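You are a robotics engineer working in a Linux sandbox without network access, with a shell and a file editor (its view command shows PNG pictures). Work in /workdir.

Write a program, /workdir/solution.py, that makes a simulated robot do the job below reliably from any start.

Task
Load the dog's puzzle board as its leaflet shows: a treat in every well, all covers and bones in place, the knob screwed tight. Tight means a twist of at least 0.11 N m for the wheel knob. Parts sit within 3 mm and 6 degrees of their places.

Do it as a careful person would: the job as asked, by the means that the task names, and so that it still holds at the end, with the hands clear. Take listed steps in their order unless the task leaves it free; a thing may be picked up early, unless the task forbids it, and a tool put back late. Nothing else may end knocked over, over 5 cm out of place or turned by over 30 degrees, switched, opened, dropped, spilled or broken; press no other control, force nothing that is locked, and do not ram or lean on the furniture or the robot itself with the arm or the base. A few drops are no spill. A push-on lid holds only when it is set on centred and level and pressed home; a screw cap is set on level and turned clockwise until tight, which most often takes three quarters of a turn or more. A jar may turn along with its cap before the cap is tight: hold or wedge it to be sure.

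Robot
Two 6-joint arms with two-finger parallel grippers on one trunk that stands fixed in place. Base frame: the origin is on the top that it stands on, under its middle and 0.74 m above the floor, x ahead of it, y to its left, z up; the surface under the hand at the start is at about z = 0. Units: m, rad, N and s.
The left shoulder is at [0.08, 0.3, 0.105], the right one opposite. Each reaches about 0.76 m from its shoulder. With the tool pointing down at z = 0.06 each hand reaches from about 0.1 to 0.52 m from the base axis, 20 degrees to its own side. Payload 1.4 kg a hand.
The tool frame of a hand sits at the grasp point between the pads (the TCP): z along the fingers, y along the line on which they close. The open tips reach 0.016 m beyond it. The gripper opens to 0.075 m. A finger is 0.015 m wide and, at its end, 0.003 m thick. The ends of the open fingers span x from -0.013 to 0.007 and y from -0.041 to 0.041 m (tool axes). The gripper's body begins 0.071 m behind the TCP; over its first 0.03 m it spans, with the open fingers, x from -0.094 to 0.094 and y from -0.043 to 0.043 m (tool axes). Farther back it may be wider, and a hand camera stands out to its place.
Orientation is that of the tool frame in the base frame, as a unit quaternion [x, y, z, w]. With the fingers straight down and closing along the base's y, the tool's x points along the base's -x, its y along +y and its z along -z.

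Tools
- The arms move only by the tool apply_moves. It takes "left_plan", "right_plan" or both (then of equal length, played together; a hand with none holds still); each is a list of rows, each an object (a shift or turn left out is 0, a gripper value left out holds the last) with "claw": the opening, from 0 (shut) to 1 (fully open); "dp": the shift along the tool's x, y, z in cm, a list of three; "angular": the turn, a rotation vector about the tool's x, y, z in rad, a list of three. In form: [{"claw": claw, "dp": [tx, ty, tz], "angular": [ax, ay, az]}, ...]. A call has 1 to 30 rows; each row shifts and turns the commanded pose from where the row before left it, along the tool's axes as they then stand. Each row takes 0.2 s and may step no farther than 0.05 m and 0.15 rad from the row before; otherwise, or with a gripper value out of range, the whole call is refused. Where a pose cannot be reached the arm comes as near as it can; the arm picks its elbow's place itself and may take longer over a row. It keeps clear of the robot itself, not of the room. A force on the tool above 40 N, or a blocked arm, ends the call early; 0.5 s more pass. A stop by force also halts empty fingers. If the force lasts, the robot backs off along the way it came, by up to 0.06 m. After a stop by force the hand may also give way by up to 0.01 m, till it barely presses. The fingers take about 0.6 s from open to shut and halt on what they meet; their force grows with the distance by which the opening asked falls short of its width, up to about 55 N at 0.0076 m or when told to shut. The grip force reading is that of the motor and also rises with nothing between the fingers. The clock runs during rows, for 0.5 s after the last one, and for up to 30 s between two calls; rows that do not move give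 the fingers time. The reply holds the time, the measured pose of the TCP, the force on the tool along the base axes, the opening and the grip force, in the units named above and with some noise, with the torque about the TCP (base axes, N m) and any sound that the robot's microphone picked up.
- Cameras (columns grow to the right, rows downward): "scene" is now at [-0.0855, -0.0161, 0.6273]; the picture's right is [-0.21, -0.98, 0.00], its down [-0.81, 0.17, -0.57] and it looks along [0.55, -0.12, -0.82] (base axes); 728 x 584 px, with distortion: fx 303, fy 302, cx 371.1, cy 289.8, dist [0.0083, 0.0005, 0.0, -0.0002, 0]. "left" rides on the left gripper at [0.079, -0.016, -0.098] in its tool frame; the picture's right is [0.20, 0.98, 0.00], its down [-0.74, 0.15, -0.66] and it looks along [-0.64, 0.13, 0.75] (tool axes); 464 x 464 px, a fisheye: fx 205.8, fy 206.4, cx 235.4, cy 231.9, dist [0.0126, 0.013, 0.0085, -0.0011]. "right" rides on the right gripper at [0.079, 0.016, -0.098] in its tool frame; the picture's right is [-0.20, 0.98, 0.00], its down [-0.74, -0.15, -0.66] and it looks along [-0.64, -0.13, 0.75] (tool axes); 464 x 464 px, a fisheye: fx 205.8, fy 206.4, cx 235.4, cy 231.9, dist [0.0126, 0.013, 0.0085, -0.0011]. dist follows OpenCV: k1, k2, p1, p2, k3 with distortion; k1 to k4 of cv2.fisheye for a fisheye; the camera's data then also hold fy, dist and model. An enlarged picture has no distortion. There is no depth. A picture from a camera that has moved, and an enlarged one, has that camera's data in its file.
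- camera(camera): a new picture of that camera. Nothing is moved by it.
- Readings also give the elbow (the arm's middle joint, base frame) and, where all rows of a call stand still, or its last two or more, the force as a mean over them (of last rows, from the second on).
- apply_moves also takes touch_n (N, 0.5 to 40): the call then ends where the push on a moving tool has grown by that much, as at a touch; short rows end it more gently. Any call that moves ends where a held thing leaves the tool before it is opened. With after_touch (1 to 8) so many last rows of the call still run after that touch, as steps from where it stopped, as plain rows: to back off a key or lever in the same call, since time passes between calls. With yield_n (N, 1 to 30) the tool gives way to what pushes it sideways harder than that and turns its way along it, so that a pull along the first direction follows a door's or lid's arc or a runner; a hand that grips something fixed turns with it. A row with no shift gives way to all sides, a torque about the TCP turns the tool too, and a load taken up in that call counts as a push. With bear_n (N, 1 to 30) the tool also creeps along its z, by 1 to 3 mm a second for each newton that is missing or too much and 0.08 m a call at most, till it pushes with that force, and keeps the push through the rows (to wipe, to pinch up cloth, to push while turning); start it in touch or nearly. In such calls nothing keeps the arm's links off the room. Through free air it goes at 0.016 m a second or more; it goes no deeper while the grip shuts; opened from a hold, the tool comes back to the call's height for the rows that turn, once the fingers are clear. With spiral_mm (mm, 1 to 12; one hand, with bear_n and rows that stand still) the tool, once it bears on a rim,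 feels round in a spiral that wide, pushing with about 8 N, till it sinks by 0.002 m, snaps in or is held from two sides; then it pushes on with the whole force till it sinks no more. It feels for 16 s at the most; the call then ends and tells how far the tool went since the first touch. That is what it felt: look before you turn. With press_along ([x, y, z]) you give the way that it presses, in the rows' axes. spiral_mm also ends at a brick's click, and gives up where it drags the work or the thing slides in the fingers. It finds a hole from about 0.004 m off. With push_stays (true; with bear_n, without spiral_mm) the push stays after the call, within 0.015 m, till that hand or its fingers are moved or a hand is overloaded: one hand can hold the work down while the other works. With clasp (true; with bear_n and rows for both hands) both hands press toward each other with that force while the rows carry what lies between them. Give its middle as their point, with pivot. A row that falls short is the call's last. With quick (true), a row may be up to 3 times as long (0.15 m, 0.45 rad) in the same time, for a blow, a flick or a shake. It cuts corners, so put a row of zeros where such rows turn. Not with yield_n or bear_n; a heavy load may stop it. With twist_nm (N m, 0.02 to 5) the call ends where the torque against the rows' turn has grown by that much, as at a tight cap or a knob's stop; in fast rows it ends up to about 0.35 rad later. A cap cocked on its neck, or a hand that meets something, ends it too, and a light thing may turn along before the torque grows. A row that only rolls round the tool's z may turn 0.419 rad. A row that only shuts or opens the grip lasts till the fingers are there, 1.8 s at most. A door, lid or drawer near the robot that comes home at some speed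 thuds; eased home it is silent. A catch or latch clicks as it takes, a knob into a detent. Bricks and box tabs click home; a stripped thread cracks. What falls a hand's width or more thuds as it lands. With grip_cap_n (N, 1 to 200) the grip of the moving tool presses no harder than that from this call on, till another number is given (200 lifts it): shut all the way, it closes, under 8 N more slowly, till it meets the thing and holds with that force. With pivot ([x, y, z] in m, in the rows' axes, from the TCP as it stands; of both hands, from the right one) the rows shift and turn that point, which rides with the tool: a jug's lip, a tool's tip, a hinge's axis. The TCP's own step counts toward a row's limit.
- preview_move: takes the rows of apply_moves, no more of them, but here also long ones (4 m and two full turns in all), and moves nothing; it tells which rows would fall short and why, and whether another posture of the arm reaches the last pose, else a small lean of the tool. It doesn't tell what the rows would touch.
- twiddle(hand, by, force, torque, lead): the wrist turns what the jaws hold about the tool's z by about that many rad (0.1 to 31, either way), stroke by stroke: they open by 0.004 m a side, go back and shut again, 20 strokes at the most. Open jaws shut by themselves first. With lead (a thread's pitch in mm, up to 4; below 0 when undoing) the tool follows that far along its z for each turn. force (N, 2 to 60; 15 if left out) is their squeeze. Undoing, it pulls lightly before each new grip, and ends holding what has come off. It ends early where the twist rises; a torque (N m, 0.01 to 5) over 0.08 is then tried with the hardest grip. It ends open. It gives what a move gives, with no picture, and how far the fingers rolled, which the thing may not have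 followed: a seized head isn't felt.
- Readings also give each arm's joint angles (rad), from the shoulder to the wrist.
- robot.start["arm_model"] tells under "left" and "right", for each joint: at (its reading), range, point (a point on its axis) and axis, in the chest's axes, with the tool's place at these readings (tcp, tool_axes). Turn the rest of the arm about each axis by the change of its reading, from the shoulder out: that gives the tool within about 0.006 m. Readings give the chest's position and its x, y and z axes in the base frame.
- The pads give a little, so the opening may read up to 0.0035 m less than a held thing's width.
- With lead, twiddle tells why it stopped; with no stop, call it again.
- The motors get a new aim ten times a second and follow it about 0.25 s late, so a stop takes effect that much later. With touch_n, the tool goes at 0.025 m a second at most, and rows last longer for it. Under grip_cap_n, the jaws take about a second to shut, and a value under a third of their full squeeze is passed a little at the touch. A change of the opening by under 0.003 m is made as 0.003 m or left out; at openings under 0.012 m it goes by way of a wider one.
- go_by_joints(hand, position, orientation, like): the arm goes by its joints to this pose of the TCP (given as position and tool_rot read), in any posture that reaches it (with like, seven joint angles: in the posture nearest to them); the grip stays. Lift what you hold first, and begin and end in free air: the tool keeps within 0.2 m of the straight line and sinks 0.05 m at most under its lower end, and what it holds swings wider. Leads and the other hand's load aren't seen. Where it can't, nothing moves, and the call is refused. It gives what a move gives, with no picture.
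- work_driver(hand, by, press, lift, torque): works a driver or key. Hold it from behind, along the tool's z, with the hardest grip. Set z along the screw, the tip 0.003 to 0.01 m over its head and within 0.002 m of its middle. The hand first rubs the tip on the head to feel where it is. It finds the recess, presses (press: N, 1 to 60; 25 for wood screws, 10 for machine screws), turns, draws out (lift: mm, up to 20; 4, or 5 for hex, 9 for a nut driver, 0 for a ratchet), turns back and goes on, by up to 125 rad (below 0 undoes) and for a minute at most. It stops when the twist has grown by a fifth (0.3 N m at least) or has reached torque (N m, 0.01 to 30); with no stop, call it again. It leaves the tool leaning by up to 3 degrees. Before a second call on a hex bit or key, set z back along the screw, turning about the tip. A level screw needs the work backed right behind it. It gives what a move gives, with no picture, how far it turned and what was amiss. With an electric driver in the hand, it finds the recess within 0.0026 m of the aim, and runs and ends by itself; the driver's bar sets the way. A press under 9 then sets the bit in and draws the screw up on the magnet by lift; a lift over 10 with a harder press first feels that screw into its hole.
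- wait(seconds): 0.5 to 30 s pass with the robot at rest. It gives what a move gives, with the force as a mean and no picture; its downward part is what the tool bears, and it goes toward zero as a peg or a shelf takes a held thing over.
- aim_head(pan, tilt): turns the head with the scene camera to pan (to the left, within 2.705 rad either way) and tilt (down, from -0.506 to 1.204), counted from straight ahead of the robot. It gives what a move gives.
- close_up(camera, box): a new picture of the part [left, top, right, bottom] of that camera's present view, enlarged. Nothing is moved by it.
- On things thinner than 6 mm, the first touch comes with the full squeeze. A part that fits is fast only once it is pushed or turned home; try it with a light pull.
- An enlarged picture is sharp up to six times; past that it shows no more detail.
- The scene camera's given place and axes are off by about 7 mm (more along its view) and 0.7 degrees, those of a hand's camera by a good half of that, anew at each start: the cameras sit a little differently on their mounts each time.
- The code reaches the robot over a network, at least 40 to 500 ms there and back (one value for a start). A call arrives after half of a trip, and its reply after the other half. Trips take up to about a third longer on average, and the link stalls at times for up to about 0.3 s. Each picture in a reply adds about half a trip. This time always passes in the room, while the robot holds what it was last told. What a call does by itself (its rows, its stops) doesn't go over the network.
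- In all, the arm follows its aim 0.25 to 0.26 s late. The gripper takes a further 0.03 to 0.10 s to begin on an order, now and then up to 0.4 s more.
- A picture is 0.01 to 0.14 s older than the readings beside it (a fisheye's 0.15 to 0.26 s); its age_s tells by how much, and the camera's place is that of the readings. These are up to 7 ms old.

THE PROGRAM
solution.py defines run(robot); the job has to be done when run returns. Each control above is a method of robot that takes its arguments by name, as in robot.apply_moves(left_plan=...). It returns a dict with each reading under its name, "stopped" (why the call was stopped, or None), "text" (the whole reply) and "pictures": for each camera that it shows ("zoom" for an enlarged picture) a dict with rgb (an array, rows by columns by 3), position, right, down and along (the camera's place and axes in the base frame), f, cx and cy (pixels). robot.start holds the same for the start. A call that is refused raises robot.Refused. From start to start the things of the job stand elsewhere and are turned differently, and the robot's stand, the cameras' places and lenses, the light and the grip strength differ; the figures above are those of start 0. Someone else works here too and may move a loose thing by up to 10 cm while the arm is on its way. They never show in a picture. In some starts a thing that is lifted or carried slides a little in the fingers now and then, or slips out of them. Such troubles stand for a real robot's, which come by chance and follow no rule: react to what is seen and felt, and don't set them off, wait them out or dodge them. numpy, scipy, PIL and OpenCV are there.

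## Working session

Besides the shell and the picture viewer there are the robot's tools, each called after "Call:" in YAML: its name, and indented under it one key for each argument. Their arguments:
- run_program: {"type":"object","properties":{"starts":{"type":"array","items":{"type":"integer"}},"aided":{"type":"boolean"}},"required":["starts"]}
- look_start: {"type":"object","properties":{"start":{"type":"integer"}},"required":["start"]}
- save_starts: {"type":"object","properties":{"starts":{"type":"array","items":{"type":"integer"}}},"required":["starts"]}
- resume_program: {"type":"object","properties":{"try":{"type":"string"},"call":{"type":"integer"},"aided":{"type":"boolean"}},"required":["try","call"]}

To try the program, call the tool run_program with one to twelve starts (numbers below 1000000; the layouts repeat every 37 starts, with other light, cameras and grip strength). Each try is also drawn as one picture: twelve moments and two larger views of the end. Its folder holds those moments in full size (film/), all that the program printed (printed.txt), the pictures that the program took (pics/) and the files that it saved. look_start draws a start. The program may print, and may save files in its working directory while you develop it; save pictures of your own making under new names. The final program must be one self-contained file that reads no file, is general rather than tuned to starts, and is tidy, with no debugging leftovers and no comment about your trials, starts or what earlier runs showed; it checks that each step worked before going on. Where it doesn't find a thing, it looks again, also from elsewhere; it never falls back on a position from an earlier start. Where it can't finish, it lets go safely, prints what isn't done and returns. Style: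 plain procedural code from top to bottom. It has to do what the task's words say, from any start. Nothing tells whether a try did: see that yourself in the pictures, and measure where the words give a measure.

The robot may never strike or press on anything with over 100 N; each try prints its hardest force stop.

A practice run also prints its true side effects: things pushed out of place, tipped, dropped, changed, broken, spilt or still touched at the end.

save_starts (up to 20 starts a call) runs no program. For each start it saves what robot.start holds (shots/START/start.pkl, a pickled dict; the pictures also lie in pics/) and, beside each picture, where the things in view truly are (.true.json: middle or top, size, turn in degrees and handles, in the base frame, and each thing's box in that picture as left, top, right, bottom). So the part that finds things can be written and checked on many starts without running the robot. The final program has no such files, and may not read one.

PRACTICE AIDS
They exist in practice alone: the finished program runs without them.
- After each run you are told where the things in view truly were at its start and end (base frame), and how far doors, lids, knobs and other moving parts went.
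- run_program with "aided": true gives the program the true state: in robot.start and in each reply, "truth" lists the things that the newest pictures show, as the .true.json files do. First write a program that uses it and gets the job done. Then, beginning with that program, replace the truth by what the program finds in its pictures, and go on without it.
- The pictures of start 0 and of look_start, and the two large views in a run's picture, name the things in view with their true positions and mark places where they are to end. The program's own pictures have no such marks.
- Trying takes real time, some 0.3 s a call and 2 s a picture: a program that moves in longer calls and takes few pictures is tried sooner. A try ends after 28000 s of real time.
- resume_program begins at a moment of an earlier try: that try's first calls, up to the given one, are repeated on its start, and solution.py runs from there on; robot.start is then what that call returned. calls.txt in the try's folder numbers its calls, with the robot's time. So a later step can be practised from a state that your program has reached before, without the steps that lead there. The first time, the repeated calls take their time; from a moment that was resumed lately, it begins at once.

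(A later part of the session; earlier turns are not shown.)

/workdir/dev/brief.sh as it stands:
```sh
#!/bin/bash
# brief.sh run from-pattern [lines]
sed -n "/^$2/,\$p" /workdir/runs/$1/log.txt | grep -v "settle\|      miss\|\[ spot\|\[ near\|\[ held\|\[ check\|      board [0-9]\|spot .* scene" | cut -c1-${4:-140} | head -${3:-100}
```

View /workdir/pics/show.png

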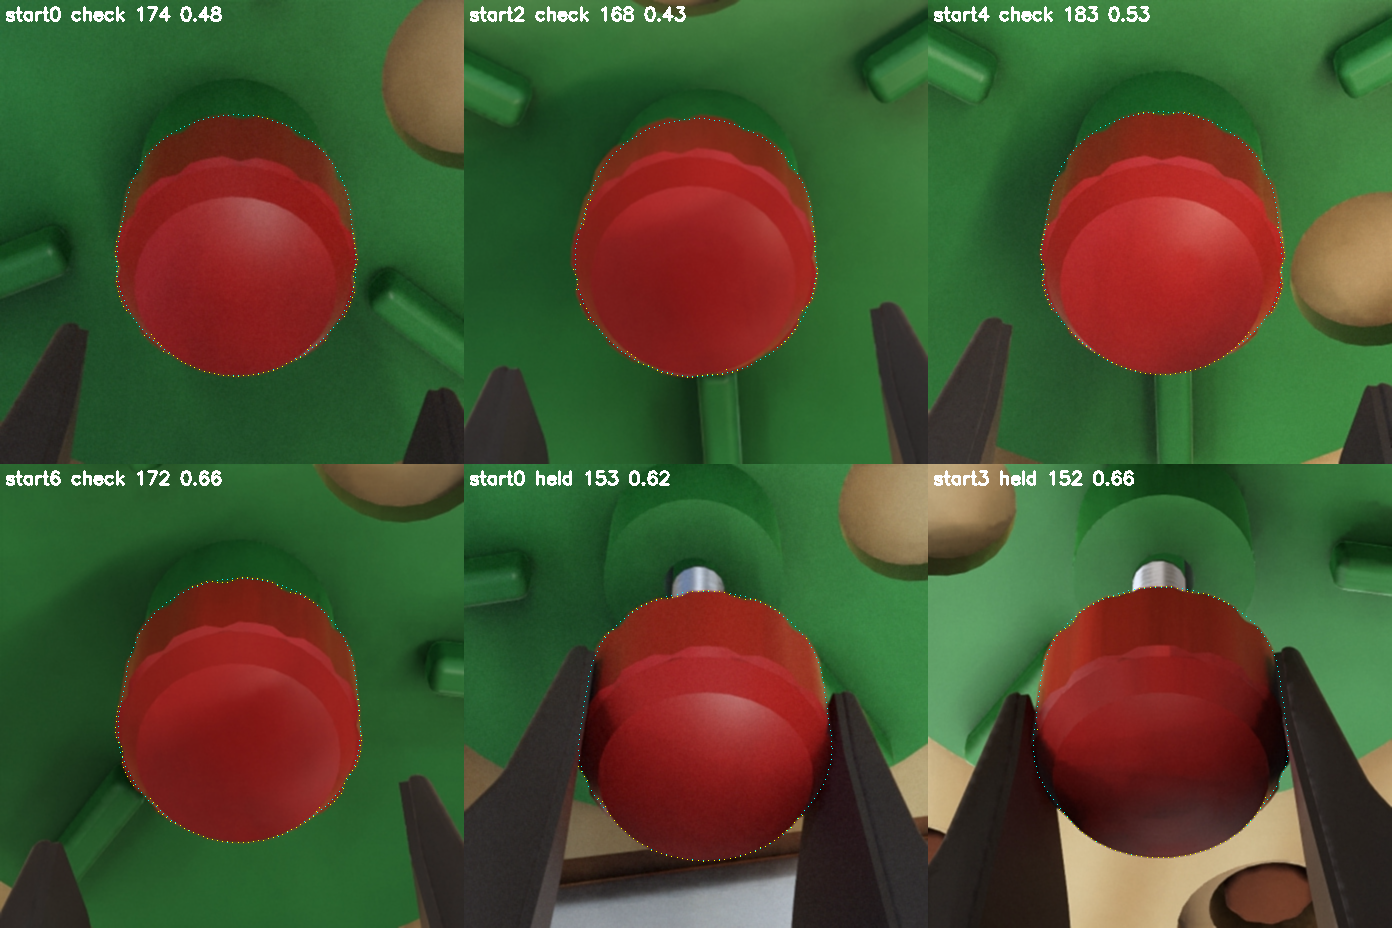

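```bash
cd /workdir && grep -n -B8 -A14 "held thing left" runs/017*/log.txt | grep -v "settle\|      miss\|spot .* scene" | cut -d- -f3- | cut -c1-170; grep -c "held search" runs/017*/log.txt; for r in 0 1 2 3 4 5 6 11; do echo $r $(grep "^[a-z]* .*time" runs/017_start$r/log.txt | awk '{print $1 ($2=="time"?"":$2)}' | uniq -c | awk '$1>1{print $2"x"$1}'); done
```

```text
wheel time 388.3 call 243
  plan left 0.0 tilt 0.0 from [369.22  -0.12   0.92] via False
    travel left risk 0.0 height 0.06 in 0.0
    spot wheel left [357.02  -6.12] 0.0 fit 1.0 vs [-10.5, 3.8, 1.1, 0.2]
    near look 0.99 [0.04 0.37 0.21] vs [-10.5, 4.1, 1.3, 0.1]
    gripped 26.7 24.7 True
runs/017_start4/log.txt:274:   STOPPED apply_moves 402.0 stopped in row 7 (left hand): the held thing left the tool; the commanded pose is now the measured one
   LOST wheel 0.0 [368.25   1.56  42.41]
wheel time 402.0 call 251
  board from head 0.97
  survey board vs [-10.0, 3.3, 0.0, 0.0] tray [350. 585.] 108.0
  walls (np.float64(-0.7), np.float64(0.7500000000000013))
  survey found {'treat': 7, 'wheel': 1, 'knob': 1, 'cup': 2, 'slider': 2, 'bone': 2}
runs/017_start0/log.txt:5
runs/017_start1/log.txt:11
runs/017_start11/log.txt:64
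runs/017_start2/log.txt:4
runs/017_start3/log.txt:39
runs/017_start4/log.txt:14
runs/017_start5/log.txt:15
runs/017_start6/log.txt:9
0 treat7x2 knobx4
1 treat3x2 treat7x2 slider1x3
2 knobx3
3 slider1x3
4 wheelx2
5 treat7x2 wheelx2 slider1x3
6
11 treat6x2 treat7x2 slider1x3
```

```bash
cd /workdir && for r in 0 1 5 11; do dev/brief.sh 017_start$r "treat 7" 14 150 | grep -v "travel\|held\|walls\|  miss"; echo; done;  dev/brief.sh 017_start1 "treat 3" 8 150; dev/brief.sh 017_start5 "wheel" 8 150;  dev/brief.sh 017_start11 "treat 6" 8 150
```

```text
treat 7 time 337.3 call 230
  plan left 3.82 tilt 0.0 from [417.41 301.96   4.53] via [295.61   4.61  33.  ]
    spot treat left [418.41 302.96] 4.0 fit 0.96 vs [-10.9, 12.3, 0.2, 0.0]
    near look 0.99 [-0.22 -0.39  0.29] vs [-11.1, 11.9, 0.4, 0.0]
    gripped 20.0 5.8 True
treat 7 time 363.9 call 245
  plan right 0.82 tilt 0.0 from [295.77   4.93  33.  ] via False
    spot treat right [296.77   3.93] 33.0 fit 0.97 vs [0.7, 8.4, 0.1, 0.0]
    near look 0.9 [-0.66  0.03  0.07] vs [0.1, 8.4, 0.1, 0.0]
    gripped 20.0 7.5 True

treat 7 time 305.4 call 239
  plan left 4.32 tilt 0.0 from [244.73 322.44   3.22] via [253.99  -2.72  33.  ]
    spot treat left [245.73 329.44] 4.0 fit 1.0 vs [-1.0, 4.5, 0.2, 0.0]
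    near look 0.99 [-0.26  0.39 -0.09] vs [-1.3, 4.9, 0.1, 0.0]
    gripped 20.3 7.7 True
treat 7 time 333.8 call 255
  plan right 0.82 tilt 0.0 from [254.11  -3.45  33.  ] via False
    spot treat right [251.11  -4.45] 33.0 fit 0.91 vs [-4.4, 0.1, -0.1, 0.0]
    near look 0.98 [-0.23  0.21 -0.31] vs [-4.6, 0.3, -0.4, 0.0]
    gripped 20.5 9.4 True

treat 7 time 332.2 call 224
  plan left 3.82 tilt 0.0 from [322.33 304.58   2.94] via [268.73  -6.53  33.  ]
    spot treat left [323.33 301.58] 4.0 fit 1.0 vs [-0.8, -4.8, 0.8, 0.0]
    near look 0.99 [-0.07 -0.19  1.07] vs [-0.9, -5.0, 1.8, 0.0]
    gripped 20.4 7.9 True
treat 7 time 358.4 call 239
  plan right 0.82 tilt 0.0 from [270.38  -6.86  33.  ] via False
    spot treat right [269.38  -5.86] 33.0 fit 0.99 vs [-7.5, 0.1, 0.2, 0.0]
    near look 0.95 [-0.5  -0.42  0.73] vs [-8.0, -0.3, 0.9, 0.0]

treat 7 time 437.2 call 299
  plan left 4.14 tilt 8.0 from [519.52 214.79   3.45] via [271.78  -1.94  33.  ]
    spot treat left [524.52 217.79] 4.0 fit 0.99 vs [-5.0, 2.2, 1.1, 0.0]
    near look 0.99 [0.26 1.12 0.68] vs [-4.8, 3.3, 1.8, 0.0]
    gripped 20.5 5.2 True
treat 7 time 466.2 call 313
  plan right 0.82 tilt 0.0 from [270.98  -1.71  33.  ] via False
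    spot treat right [269.98  -0.71] 33.0 fit 0.92 vs [-6.5, -0.5, 0.1, 0.0]
    near look 0.95 [ 0.02 -0.09 -0.07] vs [-6.4, -0.6, 0.0, 0.0]

treat 3 time 199.0 call 136
  plan left 0.0 tilt 0.0 from [307.36 306.01   2.46] via False
    travel left risk 0.0 height 0.1 in 0.0
    spot treat left [310.36 253.01] 4.0 fit 0.97 vs [-0.4, 3.1, 0.0, 0.0]
   MOVED treat [  0.25 -52.94   1.57]
  board from head 0.98
  survey board vs [-3.7, 0.4, 0.0, 0.4] tray [300. 250.] 90.0
  walls (np.float64(-0.8), np.float64(0.45000000000000107))
wheel time 397.5 call 265
  plan right 4.78 tilt 16.0 from [ 585.78 -379.15    1.51] via [150.   0.   0.]
    travel right risk 0.0 height 0.06 in 0.5
    spot wheel right [ 579.78 -372.75] 0.0 fit 0.99 vs [-14.4, -6.0, -0.4, -0.9]
    near look 0.99 [ 1.75 -0.86  1.37] vs [-12.7, -6.8, 0.9, -1.0]
    gripped 27.1 21.6 True
    travel right risk 0.0 height 0.06 in 0.5
      held 1.0 [ 0.78  0.59  0.07  0.1   0.11 -0.18]
treat 6 time 373.2 call 260
  plan left 3.82 tilt 0.0 from [516.36 269.33   4.55] via [271.93  -0.11  33.  ]
    travel left risk 0.0 height 0.1 in 0.0
    spot treat left [519.36 276.33] 4.0 fit 1.0 vs [-5.2, 4.1, 1.1, 0.0]
    near look 0.99 [0.2  1.27 0.64] vs [-5.0, 5.4, 1.7, 0.0]
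    gripped 20.5 5.8 True
    travel left risk 0.0 height 0.06 in 0.0
      held 0.93 [ 0.82 -0.05  0.3  -0.06 -0.55  0.  ]
```

```bash
cd /workdir && ls && wc -l src/*.py && cat build.sh resume.sh && cat src/a_base.py
```

```text
build.sh
dev
pics
resume.sh
runs
shots
solution.py
src
start0
tools_layout.py
  298 src/a_base.py
  477 src/b_vision.py
  247 src/c_motion.py
  269 src/d_look.py
  537 src/e_task.py
 1828 total
#!/bin/bash
# build.sh [final] [extra file]
cd /workdir
if [ "$1" = final ]; then cat src/[a-z]_*.py | grep -v '#DBG$' > solution.py; else cat src/[a-z]_*.py $1 > solution.py; fi
python -m pyflakes solution.py 2>/dev/null; python -c "import ast;ast.parse(open('solution.py').read())"; wc -l solution.py
#!/bin/bash
# resume.sh run call [extra file]
cd /workdir; ./build.sh $3
python - "$1" "$2" <<'PY'
import sys,base64
b=base64.b64encode(open(f'runs/{sys.argv[1]}/states/{sys.argv[2]}','rb').read()).decode()
s=open('solution.py').read().replace('RESUME = None  #DBG',f'RESUME = "{b}"  #DBG'); open('solution.py','w').write(s); print(len(b))
PY
"""Loads the dog's puzzle board in the leaflet's order: treats, wheel, knob, cups, sliders, bones.

The head camera finds the board and the parts. Each arm learns the error of its own readings
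by looking at the board. Every part is measured with the hand camera before it is gripped,
again in the fingers above its place, and once more after it has been let go.

Poses are 4 x 4 matrices, lengths are in m. The board's frame lies in the middle of its top,
x from the wheel to the sliders, y the way the sliders are pushed. A part's frame lies in the
middle of its underside.
"""
import cv2
import numpy as np
from scipy import ndimage
from scipy.optimize import least_squares
from scipy.spatial.transform import Rotation
import os, pickle, time  #DBG

MM = 0.001
DEG = np.pi / 180
HANDS = ('left', 'right')
SIDE = {'left': 1.0, 'right': -1.0}

# The board and the tray.
BOARD_HALF = np.array([165, 85]) * MM
BOARD_TOP = 33 * MM
POST = np.array([-92, 0]) * MM
POST_TOP = 34 * MM
RECESS = 7 * MM
RAIL_TOP = 3.4 * MM
WELL_RADIUS = 15 * MM
WHEEL_WELLS = [POST + 38 * MM * np.array([np.cos(a), np.sin(a)]) for a in (90 * DEG, 210 * DEG, 330 * DEG)]
SEATS = [np.array([8, y]) * MM for y in (42, -42)]
TRACKS = [68 * MM, 126 * MM]
SLIDER_WELLS = [np.array([x, 26 * MM]) for x in TRACKS]
WELLS = [(well, 14 * MM) for well in WHEEL_WELLS] + [(well, 21 * MM) for well in SEATS + SLIDER_WELLS]
TRACK_MOUTH = -27 * MM
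TRACK_END = 26.5 * MM
KNOB_ON = 30.5 * MM
KNOB_HOME = 22.5 * MM
THREAD_PITCH = 1.25 * MM
TIGHT = 0.2
TRAY_HALF = np.array([100, 95]) * MM
TRAY_FLOOR = 4 * MM
TRAY_RIM = 10 * MM

# The parts. radius and height bound a part, and rough is how far its outline may stray. width is what
# the fingers hold, tip how far above its underside their ends then lie, and force their squeeze.
# period is the turn that leaves it the same (0: round).
PARTS = {
    'treat': dict(count=7, radius=11 * MM, height=12 * MM, rough=0.5 * MM, width=21.5 * MM, tip=4.5 * MM, force=6, period=0),
    'wheel': dict(count=1, radius=62 * MM, height=22 * MM, rough=0.3 * MM, width=26 * MM, tip=9 * MM, force=25, period=2 * np.pi),
    'knob': dict(count=1, radius=16 * MM, height=21 * MM, rough=0.5 * MM, width=31 * MM, tip=4 * MM, force=20, period=0),
    'cup': dict(count=2, radius=22 * MM, height=41 * MM, rough=0.2 * MM, width=40 * MM, tip=18 * MM, force=12, period=0),
    'slider': dict(count=2, radius=30 * MM, height=27 * MM, rough=0.25 * MM, width=16 * MM, tip=14 * MM, force=20, period=np.pi),
    'bone': dict(count=2, radius=28 * MM, height=22 * MM, rough=0.25 * MM, width=50 * MM, tip=11.5 * MM, force=20, period=np.pi),
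}

# The share of a part's outline that has to fit a picture, and the share that leaves no doubt.
GOOD_FIT = 0.5
CLOSE_FIT = 0.7

# The arms.
FOOT = {hand: np.array([0.06, 0.3 * SIDE[hand], 0.105]) for hand in HANDS}
JOINT_LOW = np.array([-2.5, -1.535, 0.55, -1.535, -1.535, -2.059])
JOINT_HIGH = np.array([2.5, 2.059, 3.054, 1.535, 1.535, 2.059])
PARKED = np.array([0.0, -0.6, 1.3, 1.0, 0.0, 0.0])
RAISED = np.array([0.0, 0.0, 1.3, 1.4, 0.0, 0.0])
DRAWN_IN = np.array([0.0, 1.7, 1.44])
WRIST_TO_TCP = np.array([44, 0, 166.3]) * MM
FINGER_END = 16 * MM
FULL_OPENING = 75 * MM

# A finger's sections in mm: z, from x, to x, thickness.
FINGER = ((16, -7, 6, 3), (8, -13, 7, 4), (0, -19, 7, 5), (-10, -26, 8, 6), (-20, -33, 8, 8), (-45, -52, 8, 18))

# The part of the table that is searched and mapped.
MAP_X, MAP_Y, MAP_CELL = (0.0, 0.75), (-0.8, 0.8), 5 * MM


class Unfinished(Exception):
    """The job can't be taken any further."""


def log(*words):  #DBG
    with open('log.txt', 'a') as f, np.printoptions(suppress=True, linewidth=250):  #DBG
        print(*[np.round(w, 2) if isinstance(w, (np.ndarray, float)) else w for w in words], file=f)  #DBG
def keep(S, tag, pic, **more):  #DBG
    raw = dict(pic['raw']); raw['rgb'] = cv2.imencode('.jpg', raw['rgb'], [cv2.IMWRITE_JPEG_QUALITY, 97, cv2.IMWRITE_JPEG_SAMPLING_FACTOR, cv2.IMWRITE_JPEG_SAMPLING_FACTOR_444])[1]  #DBG
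    with open('kept.pkl', 'ab') as f: pickle.dump(dict(tag=tag, raw=raw, gains=pic['gains'], pose=pic['pose'], board_pose=pic.get('board_pose'), near_fingers=pic.get('near_fingers'), hand=pic.get('hand'), opening=pic.get('opening'), tool=pic.get('tool'), n=pic['n'], time=S['now']['time_s'], **more), f)  #DBG
    log('        [', tag, pic['n'], ']') if tag in ('held', 'check', 'near', 'spot') and more.get('fit', 1) < 0.65 else None  #DBG
def versus(S, kind, T):  #DBG
    things = [t for t in S['now'].get('truth', []) if t['name'].endswith(kind)]  #DBG
    if not things: return np.r_[T[:3, 3] / MM, yaw_of(T) / DEG].round(1)  #DBG
    t = min(things, key=lambda t: distance(T[:2, 3], t['centre']))  #DBG
    z = BOARD_TOP if kind == 'board' else t['foot_top_z'][0]  #DBG
    return 'vs ' + str(np.r_[(T[:3, 3] - [*t['centre'][:2], z]) / MM, wrap(yaw_of(T) - t['yaw'] * DEG, PARTS.get(kind, {'period': 2 * np.pi})['period']) / DEG].round(1).tolist())  #DBG
STAGE = 'all'  #DBG
RESUME = None  #DBG
def checkpoint(S, name):  #DBG
    n = S['calls'] + S['pics'] + 1; log(name, 'time', S['now']['time_s'], 'call', n)  #DBG
    state = {k: v for k, v in S.items() if k not in ('robot', 'now', 'lenses')}  #DBG
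    state['now'] = {k: v for k, v in S['now'].items() if k != 'pictures'}  #DBG
    state['lenses'] = {k: {**v, 'rgb': np.broadcast_to(np.uint8(0), v['rgb'].shape)} for k, v in S['lenses'].items()}  #DBG
    import zlib; os.makedirs('states', exist_ok=True); open(f'states/{n}', 'wb').write(zlib.compress(pickle.dumps(state)))  #DBG
#DBG
#DBG
# ---------------------------------------------------------------- geometry

def rx(a):
    c, s = np.cos(a), np.sin(a)
    return np.array([[1, 0, 0], [0, c, -s], [0, s, c]])


def ry(a):
    c, s = np.cos(a), np.sin(a)
    return np.array([[c, 0, s], [0, 1, 0], [-s, 0, c]])


def rz(a):
    c, s = np.cos(a), np.sin(a)
    return np.array([[c, -s, 0], [s, c, 0], [0, 0, 1]])


def pose(rotation, position):
    T = np.eye(4)
    T[:3, :3] = rotation
    T[:3, 3] = position
    return T


def shift(x, y, z):
    return pose(np.eye(3), [x, y, z])


def raised(T, height):
    return shift(0, 0, height) @ T


def upright(xy, z, yaw=0.0):
    return pose(rz(yaw), [xy[0], xy[1], z])


def inv(T):
    return pose(T[:3, :3].T, -T[:3, :3].T @ T[:3, 3])


def apply(T, points):
    return points @ T[:3, :3].T + T[:3, 3]


def spread_out(poses, points):
    """The same points at each of many poses."""
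    return points @ np.swapaxes(poses[:, :3, :3], 1, 2) + poses[:, None, :3, 3]


def local(T, xy):
    """Level places in the frame of an upright pose."""
    return (xy - T[:2, 3]) @ T[:2, :2]


def twist(v):
    """The pose of a shift v[:3] and a rotation vector v[3:]."""
    return pose(cv2.Rodrigues(np.array(v[3:], float))[0], v[:3])


def untwist(T):
    return np.r_[T[:3, 3], Rotation.from_matrix(T[:3, :3]).as_rotvec()]


def yaw_of(T):
    return np.arctan2(T[1, 0] - T[0, 1], T[0, 0] + T[1, 1])


def lean_of(T):
    return np.arccos(np.clip(T[2, 2], -1, 1))


def wrap(angle, period=2 * np.pi):
    return (angle + period / 2) % period - period / 2 if period else 0.0


def apart(A, B):
    """The level distance between two poses."""
    return float(np.hypot(*(A[:2, 3] - B[:2, 3])))


def distance(xy, centre):
    return np.hypot(xy[..., 0] - centre[0], xy[..., 1] - centre[1])


def ramp(value, zero, one):
    return np.clip((value - zero) / (one - zero), 0, 1)


def ring(radius, z=0.0, centre=(0.0, 0.0), count=48):
    a = np.arange(count) * 2 * np.pi / count
    return np.c_[centre[0] + radius * np.cos(a), centre[1] + radius * np.sin(a), np.full(count, z)]


def box(x, y, z):
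    return np.array([[a, b, c] for a in x for b in y for c in z], float)


# ---------------------------------------------------------------- arm model

def links(hand, q, flaws=np.zeros(7)):
    """The joints as (point, axis) and the tool's pose. flaws: small tilts and link length errors."""
    R = rx(flaws[0]) @ ry(flaws[1]) @ rz(q[0])
    p = FOOT[hand] + R @ [0.02, 0, 0]
    joints = [(FOOT[hand], R[:, 2]), (p, R[:, 1])]
    R = R @ rx(flaws[2]) @ ry(q[1])
    p = p + R @ [0, 0, 0.264 + flaws[3]]
    joints.append((p, R[:, 1]))
    R = R @ rx(flaws[4]) @ ry(q[2])
    p = p + R @ [-0.06, 0, 0.245 + flaws[5]]
    joints.append((p, R[:, 1]))
    R = R @ ry(q[3])
    p = p + R @ [0, 0, 0.074]
    joints.append((p, R[:, 0]))
    R = R @ rx(q[4]) @ ry(flaws[6]) @ rz(q[5])
    joints.append((p, R[:, 2]))
    return joints, pose(R, p + R @ WRIST_TO_TCP)


def forward(hand, q):
    return links(hand, q)[1]


def backward(hand, T):
    """The joint angles of one or many tool poses, elbow up; out of reach gives a straight elbow."""
    R = T[..., :3, :3]
    x, y, z = np.moveaxis(T[..., :3, 3] - R @ WRIST_TO_TCP - FOOT[hand], -1, 0)
    swing = np.arctan2(y, x)
    c, s = np.cos(swing), np.sin(swing)
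    beside = c[..., None] * R[..., 1, :] - s[..., None] * R[..., 0, :]
    pitch = np.arctan2(c * R[..., 0, 2] + s * R[..., 1, 2], R[..., 2, 2]) % (2 * np.pi)
    r = np.hypot(x, y) - 0.02 - 0.074 * np.sin(pitch)
    z = z - 0.074 * np.cos(pitch)
    upper, fore = 0.264, np.hypot(0.06, 0.245)
    bend = np.arccos(np.clip((r * r + z * z - upper ** 2 - fore ** 2) / (2 * upper * fore), -1, 1))
    shoulder = np.arctan2(r, z) - np.arctan2(fore * np.sin(bend), upper + fore * np.cos(bend))
    elbow = bend + np.arctan2(0.06, 0.245)
    return np.stack([swing, shoulder, elbow, pitch - shoulder - elbow,
                     -np.arcsin(np.clip(beside[..., 2], -1, 1)), np.arctan2(beside[..., 0], beside[..., 1])], -1)


def joint_room(q):
    """How far the tightest joint is from its end."""
    return np.minimum(q - JOINT_LOW, JOINT_HIGH - q).min(-1)


# An arm's errors: 6 joint offsets, 4 joint compliances, 7 flaws, 6 for the camera's mount.
ERRORS_MEAN = np.r_[np.zeros(6), np.array([0.02, 0.09, 0.7, 0.7]) * DEG, 0, -0.012, np.zeros(11)]
ERRORS_SPREAD = np.r_[np.array([1.5, 1.0, 1.0, 3, 3, 3]) * DEG, np.array([0.03, 0.06, 0.25, 0.2]) * DEG,
                      0.005, 0.007, 0.004, 0.001, 0.003, 0.0015, 0.003, [0.005] * 3, [0.5 * DEG] * 3]


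def loads(hand, q):
    """The torque of the arm's weight on the four joints that bend under it."""
    joints, tool = links(hand, q)
    p = [point for point, _ in joints]
    masses = np.array([1.2, 1.0, 0.85, 0.7])
    centres = np.array([(p[1] + p[2]) / 2, (p[2] + p[3]) / 2, 0.25 * p[3] + 0.75 * p[4],
                        apply(tool, np.array([-0.03, 0, -0.09]))])
    torques = []
    for k, (point, axis) in enumerate(joints[1:5]):
        arm = masses[k:] @ (centres[k:] - point)
        torques.append(9.8 * (arm[0] * axis[1] - arm[1] * axis[0]))
    return np.array(torques)


def true_tool(hand, errors, q, load=None):
    """Where the tool truly is when the joints read q."""
    bent = q + errors[:6]
    bent[1:5] += errors[6:10] * (loads(hand, q) if load is None else load)
    return links(hand, bent, errors[10:17])[1]


def mount(hand, errors):
    """The hand camera's pose in the tool's frame."""
    s = SIDE[hand]
    along, right = np.array([-0.6427, 0.1336 * s, 0.7544]), np.array([0.2029 * s, 0.9792, 0])
    axes = Rotation.from_matrix(np.c_[right, np.cross(along, right), along]).as_matrix()
    return pose(axes, [0.0785, -0.016 * s, -0.098]) @ twist(errors[17:])


def joints_for(S, hand, T, rounds=3):
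    """The joint readings at which the tool truly has the pose T."""
    errors = S['errors'][hand]
    wanted = backward(hand, T)
    q = wanted - errors[:6]
    for _ in range(rounds):
        if q[2] < JOINT_LOW[2] - 0.15:
            break
        q = q + wanted - backward(hand, true_tool(hand, errors, q))
    return q
```

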